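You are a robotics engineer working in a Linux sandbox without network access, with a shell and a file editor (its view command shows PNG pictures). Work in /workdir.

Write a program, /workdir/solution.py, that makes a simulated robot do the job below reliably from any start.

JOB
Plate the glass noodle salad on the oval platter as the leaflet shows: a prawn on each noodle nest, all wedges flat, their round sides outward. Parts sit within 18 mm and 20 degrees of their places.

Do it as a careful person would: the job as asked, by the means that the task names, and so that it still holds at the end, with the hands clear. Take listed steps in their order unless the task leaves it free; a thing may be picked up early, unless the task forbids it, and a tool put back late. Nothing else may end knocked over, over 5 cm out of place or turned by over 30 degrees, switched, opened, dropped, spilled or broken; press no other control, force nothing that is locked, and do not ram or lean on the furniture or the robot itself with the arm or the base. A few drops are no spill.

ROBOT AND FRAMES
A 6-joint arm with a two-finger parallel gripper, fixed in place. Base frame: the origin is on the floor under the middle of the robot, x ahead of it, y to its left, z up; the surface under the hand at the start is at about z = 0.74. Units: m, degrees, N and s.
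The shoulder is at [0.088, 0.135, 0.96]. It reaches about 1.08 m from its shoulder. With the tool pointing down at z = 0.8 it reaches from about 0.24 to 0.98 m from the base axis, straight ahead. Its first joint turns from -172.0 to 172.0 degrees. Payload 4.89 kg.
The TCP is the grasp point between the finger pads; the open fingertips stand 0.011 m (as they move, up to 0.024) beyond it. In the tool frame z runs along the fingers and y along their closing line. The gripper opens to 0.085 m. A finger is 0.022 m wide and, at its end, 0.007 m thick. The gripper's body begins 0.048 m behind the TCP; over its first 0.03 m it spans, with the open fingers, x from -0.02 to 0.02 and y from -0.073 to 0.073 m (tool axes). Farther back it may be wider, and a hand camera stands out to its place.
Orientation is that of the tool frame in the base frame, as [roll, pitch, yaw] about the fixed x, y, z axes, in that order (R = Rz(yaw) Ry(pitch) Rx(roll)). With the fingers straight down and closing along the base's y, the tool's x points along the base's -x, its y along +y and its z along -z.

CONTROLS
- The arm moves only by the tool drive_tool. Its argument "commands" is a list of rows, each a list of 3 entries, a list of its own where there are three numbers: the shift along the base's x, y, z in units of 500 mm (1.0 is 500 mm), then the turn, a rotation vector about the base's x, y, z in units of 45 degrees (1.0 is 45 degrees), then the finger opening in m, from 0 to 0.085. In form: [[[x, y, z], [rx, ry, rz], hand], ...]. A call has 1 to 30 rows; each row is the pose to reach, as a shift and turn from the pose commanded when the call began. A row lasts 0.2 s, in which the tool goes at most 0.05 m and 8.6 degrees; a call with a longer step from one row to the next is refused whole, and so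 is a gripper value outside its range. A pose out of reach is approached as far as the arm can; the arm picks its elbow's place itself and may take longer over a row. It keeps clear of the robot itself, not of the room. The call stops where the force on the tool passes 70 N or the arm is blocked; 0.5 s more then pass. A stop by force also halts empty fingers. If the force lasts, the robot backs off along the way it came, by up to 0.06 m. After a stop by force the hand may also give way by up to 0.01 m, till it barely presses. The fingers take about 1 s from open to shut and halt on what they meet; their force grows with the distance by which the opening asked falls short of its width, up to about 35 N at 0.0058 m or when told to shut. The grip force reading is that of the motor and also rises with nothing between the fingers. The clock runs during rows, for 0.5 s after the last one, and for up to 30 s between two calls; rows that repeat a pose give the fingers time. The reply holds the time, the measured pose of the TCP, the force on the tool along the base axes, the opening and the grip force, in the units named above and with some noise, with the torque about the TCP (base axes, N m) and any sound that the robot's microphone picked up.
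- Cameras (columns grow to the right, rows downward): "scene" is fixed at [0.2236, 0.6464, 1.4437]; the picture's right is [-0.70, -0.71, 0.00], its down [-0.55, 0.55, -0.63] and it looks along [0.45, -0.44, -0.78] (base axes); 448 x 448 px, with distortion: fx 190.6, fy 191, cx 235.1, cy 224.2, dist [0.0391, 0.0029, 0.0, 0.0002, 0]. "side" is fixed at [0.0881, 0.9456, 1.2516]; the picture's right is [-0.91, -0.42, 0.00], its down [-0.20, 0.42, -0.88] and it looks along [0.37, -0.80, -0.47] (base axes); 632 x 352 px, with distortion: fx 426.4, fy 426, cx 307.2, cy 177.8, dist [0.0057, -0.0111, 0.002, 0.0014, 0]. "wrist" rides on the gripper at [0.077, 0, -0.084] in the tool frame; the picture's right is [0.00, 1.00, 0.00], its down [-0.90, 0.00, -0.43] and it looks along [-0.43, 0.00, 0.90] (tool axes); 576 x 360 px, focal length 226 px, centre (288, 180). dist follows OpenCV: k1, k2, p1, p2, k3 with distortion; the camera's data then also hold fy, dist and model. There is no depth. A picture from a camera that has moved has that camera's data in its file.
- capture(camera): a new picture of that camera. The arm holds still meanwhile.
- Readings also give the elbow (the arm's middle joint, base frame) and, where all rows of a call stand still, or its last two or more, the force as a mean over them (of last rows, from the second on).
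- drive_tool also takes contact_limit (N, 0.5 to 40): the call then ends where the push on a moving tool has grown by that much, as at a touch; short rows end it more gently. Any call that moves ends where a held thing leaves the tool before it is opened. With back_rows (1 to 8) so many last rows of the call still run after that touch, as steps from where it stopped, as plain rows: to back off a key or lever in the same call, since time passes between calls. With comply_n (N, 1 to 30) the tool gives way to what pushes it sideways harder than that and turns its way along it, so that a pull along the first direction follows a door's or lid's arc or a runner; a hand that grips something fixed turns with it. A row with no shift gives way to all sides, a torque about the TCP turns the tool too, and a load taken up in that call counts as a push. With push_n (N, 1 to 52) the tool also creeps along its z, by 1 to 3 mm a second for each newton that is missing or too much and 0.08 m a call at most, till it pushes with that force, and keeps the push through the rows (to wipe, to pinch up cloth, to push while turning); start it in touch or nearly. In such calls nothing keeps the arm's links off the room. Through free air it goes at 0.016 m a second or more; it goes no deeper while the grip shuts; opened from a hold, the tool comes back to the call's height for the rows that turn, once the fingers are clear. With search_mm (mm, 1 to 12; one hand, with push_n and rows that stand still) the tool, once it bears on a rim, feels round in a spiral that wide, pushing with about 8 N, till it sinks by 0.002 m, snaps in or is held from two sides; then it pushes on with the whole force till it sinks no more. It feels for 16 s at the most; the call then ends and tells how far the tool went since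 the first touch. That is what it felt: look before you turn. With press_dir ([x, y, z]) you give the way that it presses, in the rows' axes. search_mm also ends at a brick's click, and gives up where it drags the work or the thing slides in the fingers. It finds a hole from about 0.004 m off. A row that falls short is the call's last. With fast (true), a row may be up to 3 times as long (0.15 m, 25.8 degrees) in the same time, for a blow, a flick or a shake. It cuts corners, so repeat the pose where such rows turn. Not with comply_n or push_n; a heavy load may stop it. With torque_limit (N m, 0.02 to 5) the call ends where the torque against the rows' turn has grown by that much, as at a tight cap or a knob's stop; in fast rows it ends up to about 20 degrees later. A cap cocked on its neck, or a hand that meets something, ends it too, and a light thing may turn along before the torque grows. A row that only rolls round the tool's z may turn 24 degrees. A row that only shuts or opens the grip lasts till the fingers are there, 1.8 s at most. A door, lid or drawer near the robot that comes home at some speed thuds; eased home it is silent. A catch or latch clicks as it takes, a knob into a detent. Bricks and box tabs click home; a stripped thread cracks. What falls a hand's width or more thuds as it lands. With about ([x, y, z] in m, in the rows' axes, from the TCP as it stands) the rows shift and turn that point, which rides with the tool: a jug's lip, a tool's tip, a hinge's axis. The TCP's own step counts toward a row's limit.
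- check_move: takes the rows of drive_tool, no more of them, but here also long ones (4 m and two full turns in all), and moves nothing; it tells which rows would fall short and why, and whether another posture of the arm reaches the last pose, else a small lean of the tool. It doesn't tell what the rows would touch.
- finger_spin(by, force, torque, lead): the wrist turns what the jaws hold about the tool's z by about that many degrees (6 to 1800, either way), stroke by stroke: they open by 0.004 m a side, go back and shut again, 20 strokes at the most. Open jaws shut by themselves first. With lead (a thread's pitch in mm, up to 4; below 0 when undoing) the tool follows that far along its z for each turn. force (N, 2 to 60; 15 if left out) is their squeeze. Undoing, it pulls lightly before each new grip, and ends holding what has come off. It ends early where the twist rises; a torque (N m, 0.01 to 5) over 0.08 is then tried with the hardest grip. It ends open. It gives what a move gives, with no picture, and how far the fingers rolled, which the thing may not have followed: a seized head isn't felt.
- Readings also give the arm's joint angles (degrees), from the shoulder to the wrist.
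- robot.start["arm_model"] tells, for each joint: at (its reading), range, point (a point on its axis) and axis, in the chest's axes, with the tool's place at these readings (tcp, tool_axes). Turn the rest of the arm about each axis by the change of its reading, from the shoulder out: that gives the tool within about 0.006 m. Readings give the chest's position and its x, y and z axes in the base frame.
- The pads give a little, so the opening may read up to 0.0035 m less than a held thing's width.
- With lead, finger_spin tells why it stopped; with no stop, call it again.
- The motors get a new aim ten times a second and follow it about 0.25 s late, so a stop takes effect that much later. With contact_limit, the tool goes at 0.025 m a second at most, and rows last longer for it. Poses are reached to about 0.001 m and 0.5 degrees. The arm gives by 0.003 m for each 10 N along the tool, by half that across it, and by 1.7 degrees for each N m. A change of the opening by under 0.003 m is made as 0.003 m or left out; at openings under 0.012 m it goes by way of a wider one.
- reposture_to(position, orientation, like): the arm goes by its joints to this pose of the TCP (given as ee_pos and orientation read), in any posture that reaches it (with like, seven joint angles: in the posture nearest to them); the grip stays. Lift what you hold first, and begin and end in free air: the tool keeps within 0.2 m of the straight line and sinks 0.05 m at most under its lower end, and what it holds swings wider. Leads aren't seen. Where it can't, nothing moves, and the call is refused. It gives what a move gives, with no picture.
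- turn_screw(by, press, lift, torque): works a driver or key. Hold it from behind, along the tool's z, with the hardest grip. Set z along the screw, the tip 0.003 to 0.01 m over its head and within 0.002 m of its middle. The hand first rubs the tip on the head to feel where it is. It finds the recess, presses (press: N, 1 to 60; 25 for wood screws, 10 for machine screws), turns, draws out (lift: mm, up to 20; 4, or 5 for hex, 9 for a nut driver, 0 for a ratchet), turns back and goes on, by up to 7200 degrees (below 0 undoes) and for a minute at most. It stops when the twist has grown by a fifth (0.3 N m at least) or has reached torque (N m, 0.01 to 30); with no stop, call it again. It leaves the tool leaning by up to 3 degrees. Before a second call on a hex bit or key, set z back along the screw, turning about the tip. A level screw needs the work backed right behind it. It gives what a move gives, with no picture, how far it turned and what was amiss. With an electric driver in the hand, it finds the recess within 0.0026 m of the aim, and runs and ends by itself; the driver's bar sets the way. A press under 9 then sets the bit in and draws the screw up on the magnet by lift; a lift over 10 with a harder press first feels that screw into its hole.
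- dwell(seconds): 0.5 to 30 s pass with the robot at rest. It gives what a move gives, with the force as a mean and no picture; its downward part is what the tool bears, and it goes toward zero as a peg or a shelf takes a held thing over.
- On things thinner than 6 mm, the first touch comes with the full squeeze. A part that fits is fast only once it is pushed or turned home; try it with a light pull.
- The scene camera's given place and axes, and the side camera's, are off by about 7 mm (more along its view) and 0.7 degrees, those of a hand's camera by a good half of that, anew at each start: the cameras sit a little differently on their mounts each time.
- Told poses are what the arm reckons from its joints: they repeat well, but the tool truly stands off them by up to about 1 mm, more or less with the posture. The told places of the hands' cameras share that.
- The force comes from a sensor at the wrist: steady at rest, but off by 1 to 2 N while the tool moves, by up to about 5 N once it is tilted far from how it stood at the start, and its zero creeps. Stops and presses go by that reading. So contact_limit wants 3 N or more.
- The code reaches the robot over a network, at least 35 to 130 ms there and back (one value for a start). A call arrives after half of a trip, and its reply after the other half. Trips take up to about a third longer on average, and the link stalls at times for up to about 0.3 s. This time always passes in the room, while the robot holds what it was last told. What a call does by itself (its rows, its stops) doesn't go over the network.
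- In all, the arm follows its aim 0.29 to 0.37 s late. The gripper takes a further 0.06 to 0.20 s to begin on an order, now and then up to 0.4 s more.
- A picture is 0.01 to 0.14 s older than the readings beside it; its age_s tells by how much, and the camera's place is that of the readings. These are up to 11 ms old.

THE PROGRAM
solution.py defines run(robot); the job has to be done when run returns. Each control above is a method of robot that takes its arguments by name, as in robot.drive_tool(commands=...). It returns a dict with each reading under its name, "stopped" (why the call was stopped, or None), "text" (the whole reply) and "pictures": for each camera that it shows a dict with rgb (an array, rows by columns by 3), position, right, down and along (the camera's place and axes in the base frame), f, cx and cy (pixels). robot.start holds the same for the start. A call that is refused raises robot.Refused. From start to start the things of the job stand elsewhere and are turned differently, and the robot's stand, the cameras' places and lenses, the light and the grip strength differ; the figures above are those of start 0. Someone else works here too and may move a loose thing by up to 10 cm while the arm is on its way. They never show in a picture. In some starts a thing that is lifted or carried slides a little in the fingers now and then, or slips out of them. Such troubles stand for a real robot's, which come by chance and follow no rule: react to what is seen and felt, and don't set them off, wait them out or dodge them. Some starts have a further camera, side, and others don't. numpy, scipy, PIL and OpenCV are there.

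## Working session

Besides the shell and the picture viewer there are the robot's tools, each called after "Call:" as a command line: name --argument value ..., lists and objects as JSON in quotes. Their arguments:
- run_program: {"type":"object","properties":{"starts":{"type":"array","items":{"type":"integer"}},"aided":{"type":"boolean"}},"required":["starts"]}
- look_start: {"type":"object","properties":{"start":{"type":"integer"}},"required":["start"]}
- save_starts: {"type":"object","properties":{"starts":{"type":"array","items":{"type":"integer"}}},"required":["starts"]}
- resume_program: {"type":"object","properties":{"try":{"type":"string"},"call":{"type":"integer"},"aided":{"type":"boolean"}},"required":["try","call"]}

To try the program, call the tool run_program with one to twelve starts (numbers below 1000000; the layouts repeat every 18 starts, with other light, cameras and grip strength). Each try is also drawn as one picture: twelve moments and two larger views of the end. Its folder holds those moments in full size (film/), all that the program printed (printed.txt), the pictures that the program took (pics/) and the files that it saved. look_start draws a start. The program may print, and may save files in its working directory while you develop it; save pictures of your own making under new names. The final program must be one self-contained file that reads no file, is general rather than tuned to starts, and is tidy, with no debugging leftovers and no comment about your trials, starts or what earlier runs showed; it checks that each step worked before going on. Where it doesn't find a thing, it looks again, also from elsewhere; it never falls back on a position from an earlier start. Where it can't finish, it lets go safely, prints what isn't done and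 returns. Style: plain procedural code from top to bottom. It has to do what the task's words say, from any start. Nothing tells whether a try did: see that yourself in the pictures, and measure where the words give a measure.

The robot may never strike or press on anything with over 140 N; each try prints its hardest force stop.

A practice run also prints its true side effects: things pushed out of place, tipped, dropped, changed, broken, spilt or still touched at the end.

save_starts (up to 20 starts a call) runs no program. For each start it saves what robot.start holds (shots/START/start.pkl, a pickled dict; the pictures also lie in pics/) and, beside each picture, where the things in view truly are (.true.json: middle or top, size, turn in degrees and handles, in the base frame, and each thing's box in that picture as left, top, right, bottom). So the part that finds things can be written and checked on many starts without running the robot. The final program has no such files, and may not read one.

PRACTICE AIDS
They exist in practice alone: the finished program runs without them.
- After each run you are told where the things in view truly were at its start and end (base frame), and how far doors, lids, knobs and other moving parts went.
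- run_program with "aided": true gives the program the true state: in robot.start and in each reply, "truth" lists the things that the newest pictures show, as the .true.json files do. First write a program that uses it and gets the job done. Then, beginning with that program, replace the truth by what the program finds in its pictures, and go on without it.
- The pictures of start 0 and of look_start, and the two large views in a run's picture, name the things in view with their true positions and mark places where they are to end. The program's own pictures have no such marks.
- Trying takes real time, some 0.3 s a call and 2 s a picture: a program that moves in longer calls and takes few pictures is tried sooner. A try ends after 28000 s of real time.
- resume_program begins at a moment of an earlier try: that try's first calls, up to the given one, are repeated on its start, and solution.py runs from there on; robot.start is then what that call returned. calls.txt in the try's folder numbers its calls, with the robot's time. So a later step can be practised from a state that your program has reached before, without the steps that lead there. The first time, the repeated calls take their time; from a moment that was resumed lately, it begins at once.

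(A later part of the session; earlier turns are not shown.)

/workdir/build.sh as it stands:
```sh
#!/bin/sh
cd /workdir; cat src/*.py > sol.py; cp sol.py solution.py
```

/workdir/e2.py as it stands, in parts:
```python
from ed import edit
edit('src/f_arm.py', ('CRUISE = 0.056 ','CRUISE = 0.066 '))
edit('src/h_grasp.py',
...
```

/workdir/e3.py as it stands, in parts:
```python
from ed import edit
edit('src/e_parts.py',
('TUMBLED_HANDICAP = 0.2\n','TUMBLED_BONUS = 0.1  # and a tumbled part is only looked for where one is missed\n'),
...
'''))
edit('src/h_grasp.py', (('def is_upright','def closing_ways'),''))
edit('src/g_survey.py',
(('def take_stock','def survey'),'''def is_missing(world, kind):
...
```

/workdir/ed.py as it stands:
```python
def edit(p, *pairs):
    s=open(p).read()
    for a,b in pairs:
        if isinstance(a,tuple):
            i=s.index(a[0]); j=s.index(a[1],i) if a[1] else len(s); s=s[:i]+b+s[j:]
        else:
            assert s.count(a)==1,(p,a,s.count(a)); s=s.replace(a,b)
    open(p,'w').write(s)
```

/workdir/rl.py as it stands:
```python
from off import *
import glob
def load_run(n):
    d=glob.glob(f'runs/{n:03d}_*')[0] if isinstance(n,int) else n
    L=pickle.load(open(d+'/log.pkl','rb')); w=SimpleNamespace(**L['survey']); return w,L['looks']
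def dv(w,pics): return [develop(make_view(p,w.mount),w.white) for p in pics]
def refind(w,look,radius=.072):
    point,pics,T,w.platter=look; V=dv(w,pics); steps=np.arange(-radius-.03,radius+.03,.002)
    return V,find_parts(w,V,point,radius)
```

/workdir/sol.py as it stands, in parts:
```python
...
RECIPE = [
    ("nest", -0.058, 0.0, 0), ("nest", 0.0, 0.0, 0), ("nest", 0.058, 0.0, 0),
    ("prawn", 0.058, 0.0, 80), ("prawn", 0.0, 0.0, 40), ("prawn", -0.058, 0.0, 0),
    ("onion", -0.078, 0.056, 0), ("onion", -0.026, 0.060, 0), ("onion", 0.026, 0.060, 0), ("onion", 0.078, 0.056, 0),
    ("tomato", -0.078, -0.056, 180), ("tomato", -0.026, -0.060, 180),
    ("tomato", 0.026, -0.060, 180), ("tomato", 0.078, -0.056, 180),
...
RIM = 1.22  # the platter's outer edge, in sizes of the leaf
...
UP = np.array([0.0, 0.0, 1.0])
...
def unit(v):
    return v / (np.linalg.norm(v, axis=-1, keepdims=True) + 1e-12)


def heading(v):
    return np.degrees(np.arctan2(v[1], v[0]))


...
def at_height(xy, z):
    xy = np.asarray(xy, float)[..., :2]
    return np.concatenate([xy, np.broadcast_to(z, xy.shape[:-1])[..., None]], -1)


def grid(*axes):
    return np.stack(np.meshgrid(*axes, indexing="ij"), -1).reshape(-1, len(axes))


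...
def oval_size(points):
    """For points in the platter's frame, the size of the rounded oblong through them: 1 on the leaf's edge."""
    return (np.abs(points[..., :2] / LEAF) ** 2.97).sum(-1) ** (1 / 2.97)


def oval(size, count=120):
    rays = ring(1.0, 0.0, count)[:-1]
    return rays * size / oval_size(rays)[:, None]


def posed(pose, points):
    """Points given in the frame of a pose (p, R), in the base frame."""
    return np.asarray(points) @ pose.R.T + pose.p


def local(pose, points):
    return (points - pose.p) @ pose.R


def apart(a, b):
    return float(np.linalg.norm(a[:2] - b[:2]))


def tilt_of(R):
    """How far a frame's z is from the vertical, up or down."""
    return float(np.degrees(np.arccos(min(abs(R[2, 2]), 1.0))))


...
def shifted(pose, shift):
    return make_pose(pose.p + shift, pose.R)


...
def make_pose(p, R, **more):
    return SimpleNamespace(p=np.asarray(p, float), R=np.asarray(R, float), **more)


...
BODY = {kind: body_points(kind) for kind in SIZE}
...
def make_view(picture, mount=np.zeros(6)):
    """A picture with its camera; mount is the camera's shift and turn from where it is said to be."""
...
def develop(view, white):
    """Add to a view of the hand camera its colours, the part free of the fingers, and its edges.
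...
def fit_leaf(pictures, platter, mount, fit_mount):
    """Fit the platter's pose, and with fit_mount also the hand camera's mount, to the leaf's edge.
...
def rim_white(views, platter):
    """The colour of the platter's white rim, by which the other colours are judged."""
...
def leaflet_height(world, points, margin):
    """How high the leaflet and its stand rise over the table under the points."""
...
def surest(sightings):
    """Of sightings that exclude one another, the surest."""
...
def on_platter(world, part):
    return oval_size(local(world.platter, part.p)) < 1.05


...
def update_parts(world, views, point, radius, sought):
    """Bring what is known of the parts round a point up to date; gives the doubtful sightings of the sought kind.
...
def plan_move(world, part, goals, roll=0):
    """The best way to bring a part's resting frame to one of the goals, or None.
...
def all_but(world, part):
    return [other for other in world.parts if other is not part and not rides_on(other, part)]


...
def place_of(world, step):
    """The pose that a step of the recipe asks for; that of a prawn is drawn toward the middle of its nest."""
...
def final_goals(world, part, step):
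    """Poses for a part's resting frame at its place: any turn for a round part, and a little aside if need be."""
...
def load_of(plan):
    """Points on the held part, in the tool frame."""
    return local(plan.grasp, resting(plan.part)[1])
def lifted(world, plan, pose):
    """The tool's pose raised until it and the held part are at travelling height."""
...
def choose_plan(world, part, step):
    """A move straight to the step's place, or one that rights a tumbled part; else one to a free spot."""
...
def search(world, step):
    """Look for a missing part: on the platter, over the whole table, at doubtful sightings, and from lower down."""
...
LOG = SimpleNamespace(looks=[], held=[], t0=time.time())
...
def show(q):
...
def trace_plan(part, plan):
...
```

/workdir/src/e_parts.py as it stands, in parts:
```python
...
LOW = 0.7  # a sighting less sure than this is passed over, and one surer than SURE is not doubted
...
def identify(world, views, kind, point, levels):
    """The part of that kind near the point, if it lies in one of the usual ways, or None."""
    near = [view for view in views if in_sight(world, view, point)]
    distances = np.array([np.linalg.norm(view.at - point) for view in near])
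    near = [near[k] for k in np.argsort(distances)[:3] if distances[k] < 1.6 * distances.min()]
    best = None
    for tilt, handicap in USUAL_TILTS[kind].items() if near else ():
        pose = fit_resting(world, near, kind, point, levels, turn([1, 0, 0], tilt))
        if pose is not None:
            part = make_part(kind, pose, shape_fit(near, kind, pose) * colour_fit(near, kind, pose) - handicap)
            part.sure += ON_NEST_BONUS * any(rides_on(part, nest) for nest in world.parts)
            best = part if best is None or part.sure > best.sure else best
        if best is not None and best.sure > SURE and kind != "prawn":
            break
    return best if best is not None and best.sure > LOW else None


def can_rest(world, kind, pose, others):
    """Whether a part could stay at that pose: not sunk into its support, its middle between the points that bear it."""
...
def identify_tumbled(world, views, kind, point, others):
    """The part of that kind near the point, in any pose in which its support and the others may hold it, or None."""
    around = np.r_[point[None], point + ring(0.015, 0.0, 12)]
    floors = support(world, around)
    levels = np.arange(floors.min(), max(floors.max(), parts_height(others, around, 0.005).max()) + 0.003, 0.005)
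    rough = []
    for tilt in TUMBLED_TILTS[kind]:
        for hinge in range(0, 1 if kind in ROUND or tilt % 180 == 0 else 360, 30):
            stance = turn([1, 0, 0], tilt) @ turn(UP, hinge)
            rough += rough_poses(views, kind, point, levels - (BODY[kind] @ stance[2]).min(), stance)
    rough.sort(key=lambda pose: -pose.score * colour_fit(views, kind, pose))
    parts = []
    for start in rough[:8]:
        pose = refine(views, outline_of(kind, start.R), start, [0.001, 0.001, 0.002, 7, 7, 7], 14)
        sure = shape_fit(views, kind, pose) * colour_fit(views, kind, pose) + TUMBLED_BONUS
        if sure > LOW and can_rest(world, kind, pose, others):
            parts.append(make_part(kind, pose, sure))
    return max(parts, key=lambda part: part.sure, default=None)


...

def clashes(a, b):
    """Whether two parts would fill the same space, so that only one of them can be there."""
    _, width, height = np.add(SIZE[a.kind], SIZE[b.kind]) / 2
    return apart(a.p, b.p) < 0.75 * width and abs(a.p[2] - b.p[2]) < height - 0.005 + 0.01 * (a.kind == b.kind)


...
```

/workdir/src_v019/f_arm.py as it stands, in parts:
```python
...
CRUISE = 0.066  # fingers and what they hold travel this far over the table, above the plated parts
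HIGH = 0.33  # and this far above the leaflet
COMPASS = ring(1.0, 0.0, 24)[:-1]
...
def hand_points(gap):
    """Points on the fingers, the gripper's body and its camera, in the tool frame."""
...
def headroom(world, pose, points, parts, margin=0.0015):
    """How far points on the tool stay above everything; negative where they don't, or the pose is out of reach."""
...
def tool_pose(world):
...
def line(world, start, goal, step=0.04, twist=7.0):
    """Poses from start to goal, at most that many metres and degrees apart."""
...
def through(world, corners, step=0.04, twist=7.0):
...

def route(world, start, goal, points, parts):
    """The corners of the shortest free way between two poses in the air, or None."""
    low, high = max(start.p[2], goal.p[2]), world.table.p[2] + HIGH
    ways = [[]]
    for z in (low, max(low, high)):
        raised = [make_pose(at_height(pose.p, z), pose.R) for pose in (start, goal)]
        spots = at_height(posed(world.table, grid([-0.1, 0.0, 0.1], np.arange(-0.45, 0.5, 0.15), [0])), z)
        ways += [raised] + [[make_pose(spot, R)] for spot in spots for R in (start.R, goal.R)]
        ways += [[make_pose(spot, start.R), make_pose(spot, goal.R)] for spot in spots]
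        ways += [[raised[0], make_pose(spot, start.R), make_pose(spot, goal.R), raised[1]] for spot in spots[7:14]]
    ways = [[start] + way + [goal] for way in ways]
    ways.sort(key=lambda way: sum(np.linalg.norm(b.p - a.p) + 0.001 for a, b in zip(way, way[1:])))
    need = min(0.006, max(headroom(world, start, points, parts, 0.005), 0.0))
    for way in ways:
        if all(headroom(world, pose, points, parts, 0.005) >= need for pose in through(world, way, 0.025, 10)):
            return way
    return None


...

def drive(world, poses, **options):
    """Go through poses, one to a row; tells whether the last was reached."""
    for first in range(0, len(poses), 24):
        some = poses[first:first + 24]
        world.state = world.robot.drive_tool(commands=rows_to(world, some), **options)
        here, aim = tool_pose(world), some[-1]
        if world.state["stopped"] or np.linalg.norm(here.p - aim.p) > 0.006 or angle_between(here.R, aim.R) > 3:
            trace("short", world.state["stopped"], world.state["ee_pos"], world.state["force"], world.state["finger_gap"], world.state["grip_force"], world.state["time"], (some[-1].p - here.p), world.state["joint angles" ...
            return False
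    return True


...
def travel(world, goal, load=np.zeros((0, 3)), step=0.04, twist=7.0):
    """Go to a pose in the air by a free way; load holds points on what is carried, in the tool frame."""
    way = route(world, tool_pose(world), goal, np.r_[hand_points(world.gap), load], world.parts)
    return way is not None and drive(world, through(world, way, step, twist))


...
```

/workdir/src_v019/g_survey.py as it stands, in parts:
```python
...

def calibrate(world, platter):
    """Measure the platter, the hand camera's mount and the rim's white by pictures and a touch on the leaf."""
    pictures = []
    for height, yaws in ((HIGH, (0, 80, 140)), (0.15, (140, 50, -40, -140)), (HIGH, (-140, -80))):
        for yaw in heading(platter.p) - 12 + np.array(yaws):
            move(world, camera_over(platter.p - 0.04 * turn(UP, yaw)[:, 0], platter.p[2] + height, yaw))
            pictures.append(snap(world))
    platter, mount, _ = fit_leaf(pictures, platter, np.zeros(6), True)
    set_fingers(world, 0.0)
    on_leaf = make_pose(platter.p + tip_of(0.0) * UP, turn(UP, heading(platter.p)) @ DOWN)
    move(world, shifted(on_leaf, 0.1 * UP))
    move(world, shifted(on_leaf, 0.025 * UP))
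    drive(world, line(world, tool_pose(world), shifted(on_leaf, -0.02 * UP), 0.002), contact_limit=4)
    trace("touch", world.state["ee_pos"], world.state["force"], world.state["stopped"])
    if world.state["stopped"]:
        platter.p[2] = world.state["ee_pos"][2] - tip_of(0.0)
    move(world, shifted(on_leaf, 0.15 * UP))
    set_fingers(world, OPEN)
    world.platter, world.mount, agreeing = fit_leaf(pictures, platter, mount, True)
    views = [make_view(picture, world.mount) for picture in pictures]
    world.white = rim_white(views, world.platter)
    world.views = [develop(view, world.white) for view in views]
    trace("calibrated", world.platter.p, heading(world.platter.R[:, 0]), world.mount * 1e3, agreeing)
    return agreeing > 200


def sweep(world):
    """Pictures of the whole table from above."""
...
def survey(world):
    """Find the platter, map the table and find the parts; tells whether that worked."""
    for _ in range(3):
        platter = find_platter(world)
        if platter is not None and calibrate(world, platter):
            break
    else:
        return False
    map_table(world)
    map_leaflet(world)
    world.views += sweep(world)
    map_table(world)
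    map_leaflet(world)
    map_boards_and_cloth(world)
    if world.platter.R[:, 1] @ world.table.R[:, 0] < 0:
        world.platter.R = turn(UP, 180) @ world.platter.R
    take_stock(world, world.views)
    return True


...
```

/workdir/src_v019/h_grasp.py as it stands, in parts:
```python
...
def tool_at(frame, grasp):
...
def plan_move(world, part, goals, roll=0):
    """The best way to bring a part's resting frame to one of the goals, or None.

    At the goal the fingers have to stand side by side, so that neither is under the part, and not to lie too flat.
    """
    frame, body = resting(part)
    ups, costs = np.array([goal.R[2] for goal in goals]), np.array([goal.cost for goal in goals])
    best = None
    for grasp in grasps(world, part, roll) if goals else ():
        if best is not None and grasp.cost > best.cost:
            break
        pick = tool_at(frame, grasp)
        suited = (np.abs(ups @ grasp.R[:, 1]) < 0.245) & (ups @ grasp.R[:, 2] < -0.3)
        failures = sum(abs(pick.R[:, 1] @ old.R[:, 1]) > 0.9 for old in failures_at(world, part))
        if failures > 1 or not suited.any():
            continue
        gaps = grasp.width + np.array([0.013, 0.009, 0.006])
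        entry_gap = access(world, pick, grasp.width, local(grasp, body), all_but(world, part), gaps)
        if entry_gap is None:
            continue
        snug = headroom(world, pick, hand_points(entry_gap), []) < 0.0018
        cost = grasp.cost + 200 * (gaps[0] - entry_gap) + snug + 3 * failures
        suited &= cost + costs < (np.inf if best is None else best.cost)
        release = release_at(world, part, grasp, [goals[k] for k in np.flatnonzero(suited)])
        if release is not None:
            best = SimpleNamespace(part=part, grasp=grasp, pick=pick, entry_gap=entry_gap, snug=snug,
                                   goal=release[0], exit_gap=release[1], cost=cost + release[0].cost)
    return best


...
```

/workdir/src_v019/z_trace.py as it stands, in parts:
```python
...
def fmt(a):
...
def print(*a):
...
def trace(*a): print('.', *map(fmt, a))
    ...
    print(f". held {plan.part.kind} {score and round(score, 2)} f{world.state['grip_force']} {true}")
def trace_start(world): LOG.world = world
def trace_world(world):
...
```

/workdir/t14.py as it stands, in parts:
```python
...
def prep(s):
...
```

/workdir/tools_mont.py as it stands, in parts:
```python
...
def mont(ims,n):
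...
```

```bash
cd /workdir && cp -r src src_v020 && python3 - <<'EOF'
from ed import edit
edit('src/g_survey.py',
('''    world.platter, world.mount, agreeing = fit_leaf(pictures, platter, mount, True)
    views = [make_view(picture, world.mount) for picture in pictures]
    world.white = rim_white(views, world.platter)
    world.views = [develop(view, world.white) for view in views]
    trace("calibrated", world.platter.p, heading(world.platter.R[:, 0]), world.mount * 1e3, agreeing)
    return agreeing > 200
''','''    return fit_views(world, pictures, platter, mount)
'''),
('''def calibrate(world, platter):
    """Measure the platter, the hand camera's mount and the rim's white by pictures and a touch on the leaf."""
''','''def fit_views(world, pictures, platter, mount):
    """Fit the platter, the hand camera's mount and the rim's white to pictures; tells whether these agree."""
    world.platter, world.mount, agreeing = fit_leaf(pictures, platter, mount, True)
    views = [make_view(picture, world.mount) for picture in pictures]
    world.white = rim_white(views, world.platter)
    world.views = [develop(view, world.white) for view in views]
    trace("calibrated", world.platter.p, heading(world.platter.R[:, 0]), world.mount * 1e3, agreeing, world.white)
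    return agreeing > 200


def calibrate(world, platter):
    """Measure the platter and the hand camera by pictures and a touch on the leaf; tells whether that worked."""
'''),
('''    world.views += sweep(world)
''','''    fit_views(world, [view.picture for view in world.views + sweep(world)], world.platter, world.mount)
'''))
edit('src/e_parts.py',
('''    return best if best is not None and best.sure > LOW else None
''','''    return best if best is not None and best.sure > LOW and not is_printed(world, best) else None


def is_printed(world, pose):
    """Whether a sighting is only one of the leaflet's drawings."""
    return leaflet_height(world, pose.p, 0.004) > 0
'''),
('''        if sure > LOW and can_rest(world, kind, pose, others):
''','''        if sure > LOW and can_rest(world, kind, pose, others) and not is_printed(world, pose):
'''),
('''def clashes(a, b):
''','''def overlap(a, b):
    """How far two parts reach into one another."""
    ways = np.r_[COMPASS, a.R.T, -a.R.T, b.R.T, -b.R.T].T
    return ((posed(a, BODY[a.kind]) @ ways).max(0) - (posed(b, BODY[b.kind]) @ ways).min(0)).min()


def clashes(a, b):
'''),
('''    return apart(a.p, b.p) < 0.75 * width and abs(a.p[2] - b.p[2]) < height - 0.005 + 0.01 * (a.kind == b.kind)
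''','''    alike = a.kind == b.kind
    close = apart(a.p, b.p) < 0.75 * width and abs(a.p[2] - b.p[2]) < height - 0.005 + 0.01 * alike
    return close and (alike or overlap(a, b) > 0.005)
'''))
edit('src/f_arm.py',
(('def route(world','def drive(world'),'''def detours(world, start, goal):
    """The corners of ways that lead round the platter for a stretch, the tool turning evenly as it goes."""
    posts = at_height(posed(world.platter, oval(1.6, 12)), max(start.p[2], goal.p[2]))
    direct = line(world, start, goal, twist=3)
    for first, sense, count in grid(range(12), [1, -1], range(1, 7)):
        spots = posts[(first + sense * np.arange(count)) % 12]
        gone = np.cumsum(np.linalg.norm(np.diff(np.r_[[start.p], spots, [goal.p]], axis=0), axis=1))
        yield [make_pose(spot, direct[int(share * (len(direct) - 1))].R) for spot, share in zip(spots, gone / gone[-1])]


def way_cost(world, way, loaded):
    """A way's length; with a load, it counts many times over the platter and along the table's edge."""
    corners = np.array([pose.p for pose in way])
    points = np.linspace(corners[:-1], corners[1:], 25)
    over_platter = oval_size(local(world.platter, points)) < RIM + 0.2
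    at_edge = local(world.table, points)[..., 0] < world.near + 0.05
    weights = 1 + loaded * (6 * over_platter + 12 * at_edge).mean(0)
    return (np.linalg.norm(np.diff(corners, axis=0), axis=1) + 0.001) @ weights


def routes(world, start, goal, load):
    """The corners of the free ways between two poses in the air, the best first."""
    low, high = max(start.p[2], goal.p[2]), world.table.p[2] + HIGH
    ways = [[]] + (list(detours(world, start, goal)) if len(load) else [])
    for z in (low, max(low, high)):
        raised = [make_pose(at_height(pose.p, z), pose.R) for pose in (start, goal)]
        spots = at_height(posed(world.table, grid([-0.1, 0.0, 0.1], np.arange(-0.45, 0.5, 0.15), [0])), z)
        ways += [raised] + [[make_pose(spot, R)] for spot in spots for R in (start.R, goal.R)]
        ways += [[make_pose(spot, start.R), make_pose(spot, goal.R)] for spot in spots]
        ways += [[raised[0], make_pose(spot, start.R), make_pose(spot, goal.R), raised[1]] for spot in spots[7:14]]
    points = np.r_[hand_points(world.gap), load]
    need = min(0.006, max(headroom(world, start, points, world.parts, 0.005), 0.0))
    for way in sorted(([start] + way + [goal] for way in ways), key=lambda way: way_cost(world, way, len(load) > 0)):
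        if all(headroom(world, pose, points, world.parts, 0.005) >= need for pose in through(world, way, 0.025, 10)):
            yield way


def rows_to(world, poses):
    """The rows for a call that goes through poses; a turn that passes a half circle is counted on."""
    here, spin, rows = tool_pose(world), np.zeros(3), []
    for pose in poses:
        short = Rotation.from_matrix(pose.R @ here.R.T).as_rotvec(degrees=True)
        spin = min(short, short - 360 * unit(short), key=lambda option: np.linalg.norm(option - spin))
        rows.append([((pose.p - here.p) / 0.5).tolist(), (spin / 45).tolist(), float(world.gap)])
    return rows


def can_drive(world, poses):
    """Whether the arm, by the robot's own check, gets through the poses without meeting its body or a joint's end."""
    try:
        reply = world.robot.check_move(commands=rows_to(world, poses))
    except world.robot.Refused:
        trace("check refused", len(poses))
        return False
    trace_check(reply, poses)
    return "would fall short" not in reply["text"]


def gets_to(world, pose):
    """Whether the arm can come down to a pose with a little room to spare, tried by a way well off its body."""
    def at_radius(spot, radius):
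        outward = at_height(spot.p - world.shoulder, 0.0)
        return shifted(spot, radius * unit(outward) - outward)

    low = at_radius(pose, apart(pose.p, world.shoulder) - 0.015)
    above = shifted(low, CRUISE * UP)
    direct = line(world, tool_pose(world), above, 0.15, 30)
    return can_drive(world, [at_radius(spot, max(apart(spot.p, world.shoulder), 0.55)) for spot in direct] + [above, low])


'''),
('''    way = route(world, tool_pose(world), goal, np.r_[hand_points(world.gap), load], world.parts)
    return way is not None and drive(world, through(world, way, step, twist))
''','''    for way, _ in zip(routes(world, tool_pose(world), goal, load), range(40)):
        if can_drive(world, through(world, way, 0.2, 40)):
            trace_way(world, way, load)
            return drive(world, through(world, way, step, twist))
    trace("no way", goal.p, len(load))
    return False
'''))
edit('src/h_grasp.py',
('''        if release is not None:
            best =''','''        if release is not None and gets_to(world, pick) and gets_to(world, tool_at(release[0], grasp)):
            best ='''))
edit('src/z_trace.py',
('def trace_start(world)','''def trace_check(reply, poses):
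    if 'would fall short' in reply['text']: print('. check', len(poses), fmt(poses[-1].p), round(tilt_of(poses[-1].R)), reply['text'][17:150])
def trace_way(world, way, load):
    if len(load): print('. way', [np.round(local(world.platter, q.p) * 1e3).astype(int).tolist() for q in way])
def trace_start(world)'''))
EOF
./build.sh; awk 'length>120 && !/trace/ {print FILENAME": "FNR}' src/[a-i]*.py; grep -n "way_cost" src/*.py; cat t14.py
```

```text
src/f_arm.py: 167
src/f_arm.py:110:def way_cost(world, way, loaded):
src/f_arm.py:132:    for way in sorted(([start] + way + [goal] for way in ways), key=lambda way: way_cost(world, way, len(load) > 0)):
src/h_grasp.py:45:    for angle, way_cost in closing_ways(part):
src/h_grasp.py:60:                    cost = way_cost + abs(pitch) / 8 + 150 * abs(offset) + 0.012 / overlap + 40 * height + twist / 200
from t11 import *
import os
def prep(s):
    f=f'data/plan{s}.pkl'
    if os.path.exists(f):
        w=pickle.load(open(f,'rb')); w.staged=[]; return w
    D,w,C=world_of(s); w.state={k:v for k,v in D['start'].items() if k!='pictures'}; w.shoulder=np.array([.06,0,.96]); w.failed=[]; w.gap=OPEN
    if w.platter.R[:,1]@w.table.R[:,0]<0: w.platter.R=turn(UP,180)@w.platter.R
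    F=find_parts(w,w.views,w.table.p,.7)
    for t in D['truth'][1:]:
        k=kind_of(t); q=make_pose(t['centre'],turn(UP,t['yaw']))
        if t['tilt']>3: q=min((settled(w,k,q,m) for m in (0,-.003,.003)),key=lambda q:abs(tilt_of(q.R)-t['tilt']))
        w.parts.append(make_pose(q.p,q.R,kind=k,stance=np.eye(3),tilt=t['tilt'],sure=2))
    for k in('lime','bowl'):
        f=[f for f in F if f.kind==k and not any(clashes(f,o) for o in w.parts)]
        if f: f[0].tilt=round(tilt_of(f[0].R)); w.parts.append(f[0])
    w.views=None; pickle.dump(w,open(f,'wb') if isinstance(f,str) else open(f'data/plan{s}.pkl','wb')); return w
if __name__=='__main__':
  for s in map(int,sys.argv[1:]):
    w=prep(s); out=[] if len(w.parts)==17 else [f'only {len(w.parts)}'];t0=time.time()
    for step in RECIPE:
        c=sorted([p for p in w.parts if p.kind==step[0] and not on_platter(w,p)],key=lambda p:apart(p.p,place_of(w,step).p))
        if not c: continue
        p=c[0]; tag=''
        pl=plan_move(w,p,final_goals(w,p,step))
        if pl is None: pl=choose_plan(w,p,step); tag='STAGE'
        if pl is None: out.append(f'NONE {p.kind} {p.p.round(3)} t{p.tilt}')
        else:
            pts=np.r_[hand_points(pl.grasp.width),load_of(pl)]
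            r=route(w,aloft(w,pl.pick,pts),aloft(w,tool_at(pl.goal,pl.grasp),pts),pts,[q for q in w.parts if q is not p])
            vp=next(viewpoints(w,p.p,.065,pl.pick.R),None)
            if pl.cost>5.5 or tag or r is None or len(r)>2 or vp is None: out.append(f'{tag}{p.kind}{p.p[:2].round(3)} t{p.tilt} c{pl.cost:.1f} w{pl.grasp.width:.3f} lean{tilt_of(pl.pick.R):.0f} snug{int(pl.snug)} r{r and len(r)} {"NOVIEW" if vp is None else ""}')
        q=place_of(w,step); p.p,p.R,p.stance=q.p,q.R,np.eye(3)
    print(s,round(time.time()-t0),' | '.join(out),flush=True)
```

```bash
cd /workdir && export OMP_NUM_THREADS=1 OPENBLAS_NUM_THREADS=1; python3 - <<'EOF'
from ed import edit
edit('src/f_arm.py',('def way_cost(','def burden('),('key=lambda way: way_cost(','key=lambda way: burden('),
('''    direct = line(world, tool_pose(world), above, 0.15, 30)
    return can_drive(world, [at_radius(spot, max(apart(spot.p, world.shoulder), 0.55)) for spot in direct] + [above, low])
''','''    direct = line(world, tool_pose(world), above, 0.15, 30)
    wide = [at_radius(spot, max(apart(spot.p, world.shoulder), 0.55)) for spot in direct]
    return can_drive(world, wide + [above, low])
'''))
edit('src/e_parts.py',('def overlap(a, b)','def penetration(a, b)'),('alike or overlap(a, b)','alike or penetration(a, b)'))
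EOF
./build.sh; cat > t51.py <<'EOF'
from t14 import *
class Stub:
    class Refused(Exception): pass
    def check_move(self,commands):
        assert len(commands)<=30
        return {'text':'every row is in reach'}
ims=[]
for s in map(int,sys.argv[1:]):
    w=prep(s); w.robot=Stub(); im=np.full((450,600,3),255,np.uint8); ts=[]
    def px(P): q=local(w.table,np.atleast_2d(P)); return np.int32(np.c_[300-q[:,1]*520,250-q[:,0]*520])
    cv2.polylines(im,[px(posed(w.platter,oval(RIM)))],True,(0,150,0)); cv2.polylines(im,[px(posed(w.table,[[w.near,-1,0],[w.near,1,0]]))],False,(0,0,0))
    if w.leaflet: cv2.polylines(im,[px(posed(w.leaflet,[[0,-.21,0],[0,.21,0]]))],False,(0,0,0),2)
    for step in RECIPE:
        c=sorted([p for p in w.parts if p.kind==step[0] and not on_platter(w,p)],key=lambda p:apart(p.p,place_of(w,step).p))
        if not c: continue
        p=c[0]; pl=plan_move(w,p,final_goals(w,p,step))
        if pl is not None:
            w.gap=pl.grasp.width; al=w.parts; w.parts=all_but(w,p); t0=time.time()
            r=next(routes(w,lifted(w,pl,pl.pick),lifted(w,pl,tool_at(pl.goal,pl.grasp)),load_of(pl)),None); w.parts=al; ts.append(round(time.time()-t0,1))
            col=dict(nest=(0,160,200),prawn=(150,100,255),onion=(150,150,150),tomato=(0,0,255),lime=(0,220,0),bowl=(200,0,0))[p.kind]
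            cv2.polylines(im,[px([q.p for q in r])],False,col,1,cv2.LINE_AA); cv2.circle(im,tuple(px(p.p)[0].tolist()),4,col,-1)
        q=place_of(w,step); p.p,p.R,p.stance=q.p,q.R,np.eye(3)
    print(s,ts); ims.append(im)
cv2.imwrite('pics/a.png',mont(ims,2))
EOF
python3 t51.py 16 11 13 6
```

```text
16 [0.0, 0.0, 0.0, 0.0, 0.0, 0.0, 0.0, 0.0, 0.0, 0.0, 0.0, 0.0, 0.0, 0.0, 0.0, 0.0]
11 [0.0, 0.0, 0.0, 0.0, 0.0, 0.0, 0.0, 0.0, 0.0, 0.0, 0.0, 0.0, 0.0, 0.0, 0.0, 0.0, 0.0]
13 [0.0, 0.0, 0.0, 0.0, 0.0, 0.0, 0.0, 0.0, 0.0, 0.0, 0.0, 0.0, 0.0, 0.0, 0.0, 0.0, 0.0]
6 [0.0, 0.0, 0.0, 0.0, 0.0, 0.0, 0.2, 0.2, 0.1, 0.1, 0.0, 0.0, 0.0, 0.0, 0.0, 0.0, 0.0]
```

View /workdir/pics/a.png

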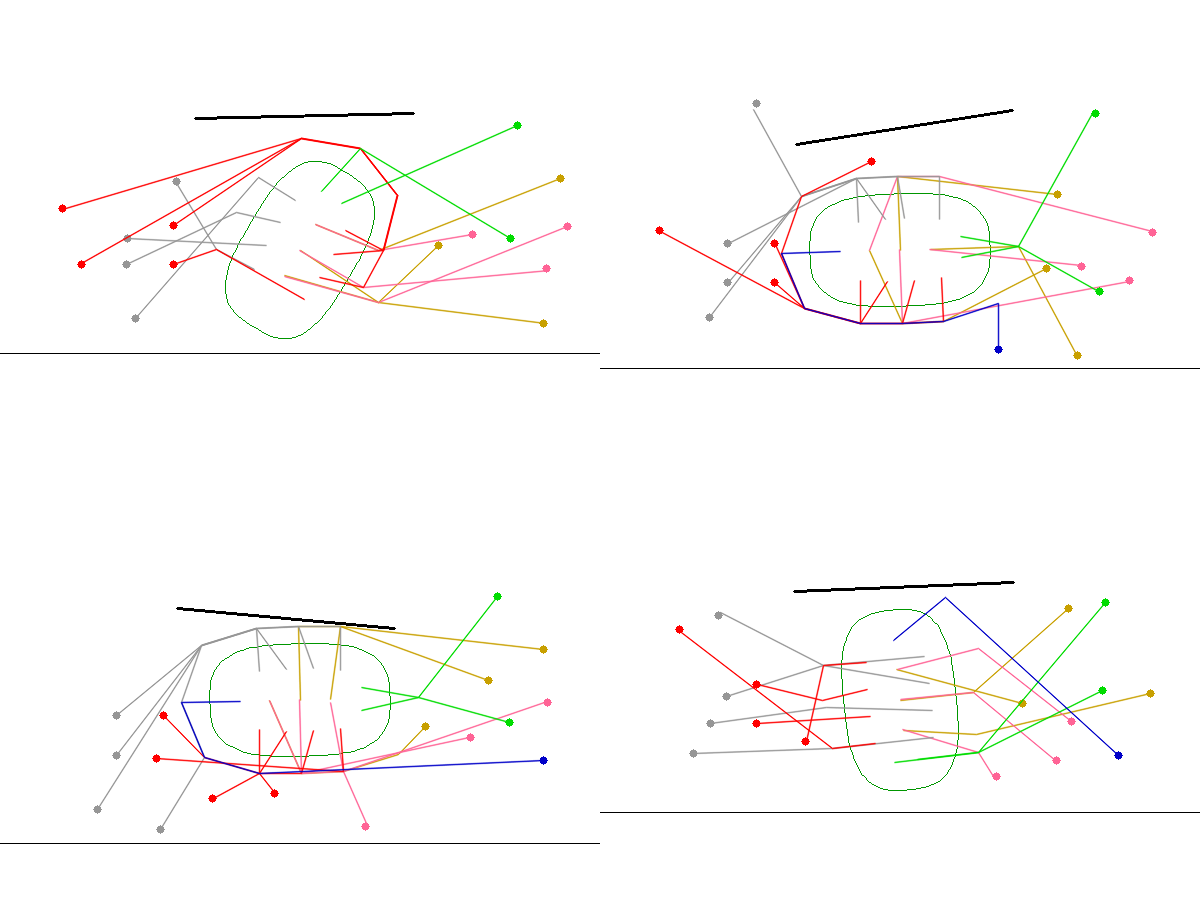

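```bash
cd /workdir && export OMP_NUM_THREADS=1 OPENBLAS_NUM_THREADS=1; python3 - <<'EOF'
from ed import edit
edit('src/f_arm.py',
(('def burden(','def routes('),'''def fall_harm(world, points):
    """How bad it would be to lose a part over the points: by plated parts, the leaflet or the table's edge."""
    plated = np.reshape([part.p[:2] for part in world.parts if on_platter(world, part)], (-1, 2))
    by_parts = (np.linalg.norm(points[..., None, :2] - plated, axis=-1) < 0.05).any(-1)
    at_edge = local(world.table, points)[..., 0] < world.near + 0.05
    return 8 * by_parts + 3 * (leaflet_height(world, points, 0.035) > 0) + 12 * at_edge


def burden(world, way, loaded):
    """A way's length; with a load, it counts many times where a fall would do harm."""
    corners = np.array([pose.p for pose in way])
    weights = 1 + loaded * fall_harm(world, np.linspace(corners[:-1], corners[1:], 30)).mean(0)
    return (np.linalg.norm(np.diff(corners, axis=0), axis=1) + 0.001) @ weights


'''))
EOF
./build.sh; python3 t51.py 16 11 13 6
```

```text
16 [0.1, 0.1, 0.1, 0.1, 0.1, 0.1, 0.1, 0.1, 0.1, 0.1, 0.1, 0.1, 0.1, 0.1, 0.1, 0.1]
11 [0.1, 0.1, 0.1, 0.1, 0.1, 0.1, 0.1, 0.1, 0.1, 0.1, 0.1, 0.1, 0.1, 0.1, 0.1, 0.1, 0.1]
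13 [0.1, 0.1, 0.1, 0.1, 0.1, 0.1, 0.1, 0.1, 0.1, 0.1, 0.1, 0.1, 0.1, 0.1, 0.1, 0.1, 0.1]
6 [0.0, 0.1, 0.1, 0.1, 0.1, 0.1, 0.1, 0.1, 0.1, 0.1, 0.1, 0.1, 0.1, 0.1, 0.1, 0.1, 0.1]
```

View /workdir/pics/a.png

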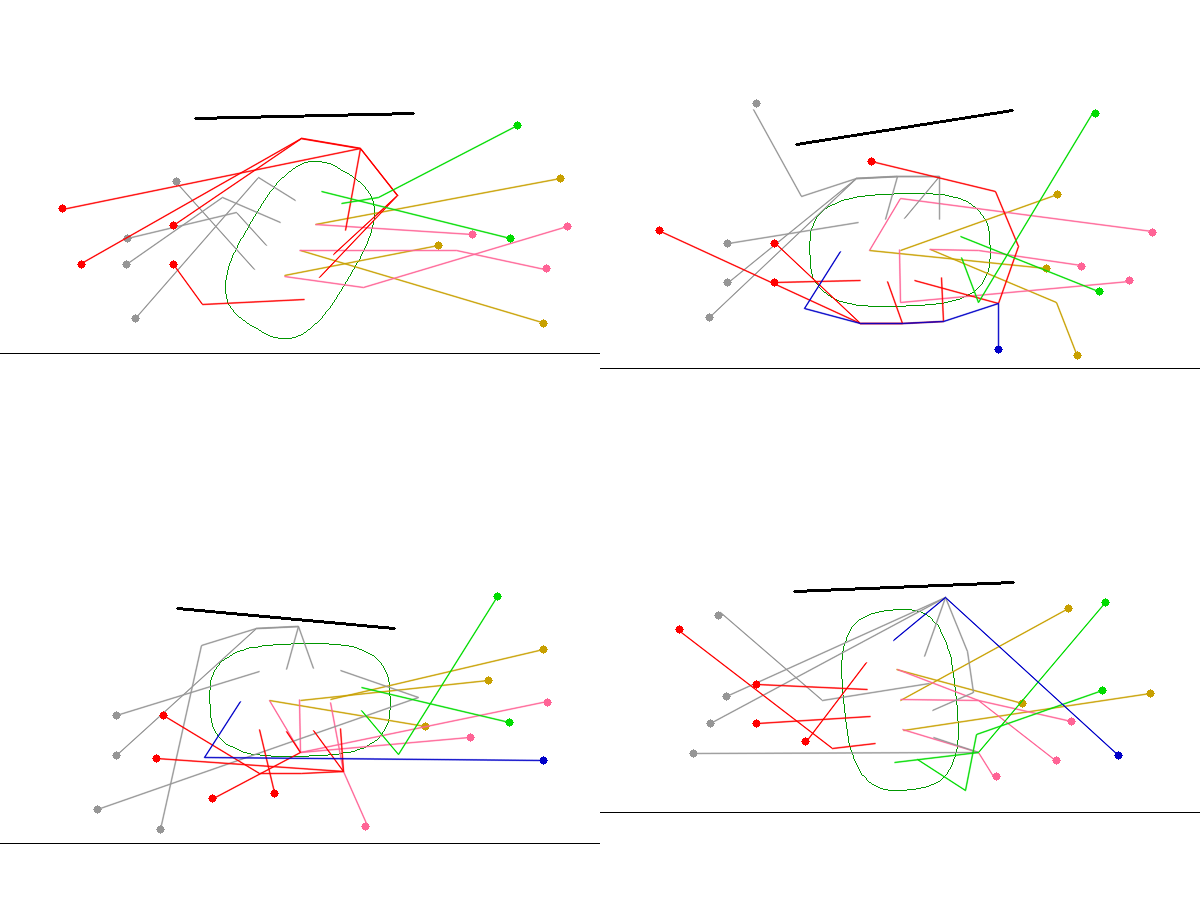

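```bash
cd /workdir && export OMP_NUM_THREADS=1 OPENBLAS_NUM_THREADS=1; cat > t52.py <<'EOF'
from rl import *
class Stub:
    class Refused(Exception): pass
    def check_move(self,commands): return {'text':'every row is in reach'}
w,L=load_run('runs/020_start137'); sol.LOG.world=SimpleNamespace(state={}); w.robot=Stub()
P=np.array([.383,.598,.764]); parts=[]
for i in (45,46,48,53):
    V,F=refind(w,L[i]); parts=surest(parts+[f for f in F if f.sure>1.25])
for i in (54,55,56,61,85,88):
    w.parts=list(parts); V=dv(w,L[i][1])
    update_parts(w,V,L[i][0],.092,'prawn')
    new=[p for p in w.parts if p.kind=='prawn' and p.p[2]<.775]
    print(i,[show(p) for p in new])
    for p in new:
        print('   pen',[round(penetration(p,o)*1e3,1) for o in w.parts if o is not p and apart(o.p,p.p)<.045])
        t0=time.time(); pl=choose_plan(w,p,RECIPE[5]); trace_plan(p,pl); print('  ',sol.LOG.lines[-1], round(time.time()-t0,1), pl and heading(pl.pick.R[:,1]).round())
EOF
python3 t52.py; cat exp/drops.py
```

```text
54 ['prawn[384, 599, 761] y159 t61 s1.19']
   pen [np.float64(0.2), np.float64(-1.4)]

# ---- dev only: let go of a part on the way now and then, to try the recovery
_rows=rows_to; RNG=None
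def rows_to(world,poses):
    global RNG
    RNG=RNG or np.random.default_rng(int(abs(world.mount[0])*1e7)) if hasattr(world,'mount') else None
    rows=_rows(world,poses)
    if world.held is not None and len(rows)>4 and apart(poses[0].p,poses[-1].p)>.1 and not hasattr(world.held,'dropped') and RNG.random()<.3:
        k=int(RNG.integers(len(rows)//3,len(rows))); world.held.dropped=True; trace('DROP',world.held.part.kind,poses[k].p,local(world.platter,poses[k].p))
        for r in rows[max(k-2,0):k+1]: r[2]+=.008
        rows.append(rows[-1][:2]+[float(world.gap)])
    return rowsTraceback (most recent call last):
  File "/workdir/t52.py", line 16, in <module>
    t0=time.time(); pl=choose_plan(w,p,RECIPE[5]); trace_plan(p,pl); print('  ',sol.LOG.lines[-1], round(time.time()-t0,1), pl and heading(pl.pick.R[:,1]).round())
                                                   ~~~~~~~~~~^^^^^^
  File "/workdir/sol.py", line 1925, in trace_plan
    print(f". plan {part.kind} cost {plan.cost:.1f} width {plan.grasp.width:.4f} entry {plan.entry_gap:.4f} snug {plan.snug} lean {tilt_of(plan.pick.R):.0f} rel {fmt(plan.grasp.p)} goal {fmt(plan.goal.p)} {'' if on_platter(LOG.world, plan.goal) else 'STAGE'}")
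                                                                                                                                                                                                                    ~~~~~~~~~~^^^^^^^^^^^^^^^^^^^^^^
  File "/workdir/sol.py", line 1198, in on_platter
    return oval_size(local(world.platter, part.p)) < 1.05
                           ^^^^^^^^^^^^^
AttributeError: 'types.SimpleNamespace' object has no attribute 'platter'
```

```bash
cd /workdir && export OMP_NUM_THREADS=1 OPENBLAS_NUM_THREADS=1; sed -i 's/sol.LOG.world=SimpleNamespace(state={})/sol.LOG.world=w/' t52.py; python3 t52.py
```

```text
54 ['prawn[384, 599, 761] y159 t61 s1.19']
   pen [np.float64(0.2), np.float64(-1.4)]
   . plan prawn cost 13.2 width 0.0406 entry 0.0466 snug False lean 5 rel [-0.0004, -0.0132, 0.0162] goal [0.1509, 0.6271, 0.7626] STAGE 0.6 144.0
55 ['prawn[383, 597, 766] y-79 t62 s1.16']
   pen [np.float64(-0.2), np.float64(-3.0)]
   . plan prawn cost 13.6 width 0.0396 entry 0.0486 snug False lean 28 rel [-0.0004, -0.008, 0.0234] goal [0.1509, 0.6271, 0.7689] STAGE 0.5 146.0
56 ['prawn[384, 596, 765] y-59 t63 s1.19']
   pen [np.float64(0.2), np.float64(-3.4)]
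   . plan prawn cost 12.0 width 0.0393 entry 0.0453 snug False lean 27 rel [0.0001, -0.008, 0.0207] goal [0.1509, 0.6271, 0.769] STAGE 0.4 145.0
61 ['prawn[384, 599, 761] y155 t59 s1.20']
   pen [np.float64(1.2), np.float64(-1.7)]
   . plan prawn cost 11.7 width 0.0396 entry 0.0456 snug False lean 19 rel [-0.0009, -0.0087, 0.0162] goal [0.1509, 0.6271, 0.7625] STAGE 0.2 146.0
85 []
88 []
```

```bash
cd /workdir
./build.sh; cat > exp/drops.py <<'EOF'

# ---- dev only: let go of a part on the way now and then, to try the recovery
_rows=rows_to; RNG=None
def rows_to(world,poses):
    global RNG
    import sys
    RNG=RNG or np.random.default_rng(int(abs(world.mount[0])*1e7)) if hasattr(world,'mount') else None
    rows=_rows(world,poses)
    if sys._getframe(1).f_code.co_name=='drive' and world.held is not None and len(rows)>4 and apart(poses[0].p,poses[-1].p)>.1 and not hasattr(world.held,'dropped') and RNG.random()<DROP_RATE:
        k=int(RNG.integers(1,len(rows))); world.held.dropped=True; trace('DROP',world.held.part.kind,poses[k].p,local(world.platter,poses[k].p))
        for r in rows[max(k-2,0):k+1]: r[2]+=.008
        rows.append(rows[-1][:2]+[float(world.gap)])
    return rows
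DROP_RATE=.2
EOF
cat > chk.py <<'EOF'
# summary of traced runs: python chk.py 023
import sys,glob,re
for d in sorted(glob.glob(f'runs/{sys.argv[1]}_*')):
    try: T=open(d+'/trace.txt').read().split('\n')
    except FileNotFoundError: print(d,'no trace'); continue
    c=lambda p: sum(bool(re.search(p,l)) for l in T)
    st=[l for l in T if l.startswith('. stock')]
    print(d[5:],'stock',st and st[0].count('|')+1,'min',st and min(re.findall(r' s(\d\.\d+)',st[0])),'| check',c('^. check'),'noway',c('^. no way'),'short',c('^. short'),'left',c('left the tool'),'DROP',c('DROP'),'stage',c('STAGE'),'drag',c('^. drag'),'search',c('^Looking'),'notup',c('did not come'),'notthere',c('did not get'),'moved',c('seemed'),'NOT DONE',c('^Not done'),[l for l in T if l.startswith('. time')])
EOF
```

```text
(no output)
```

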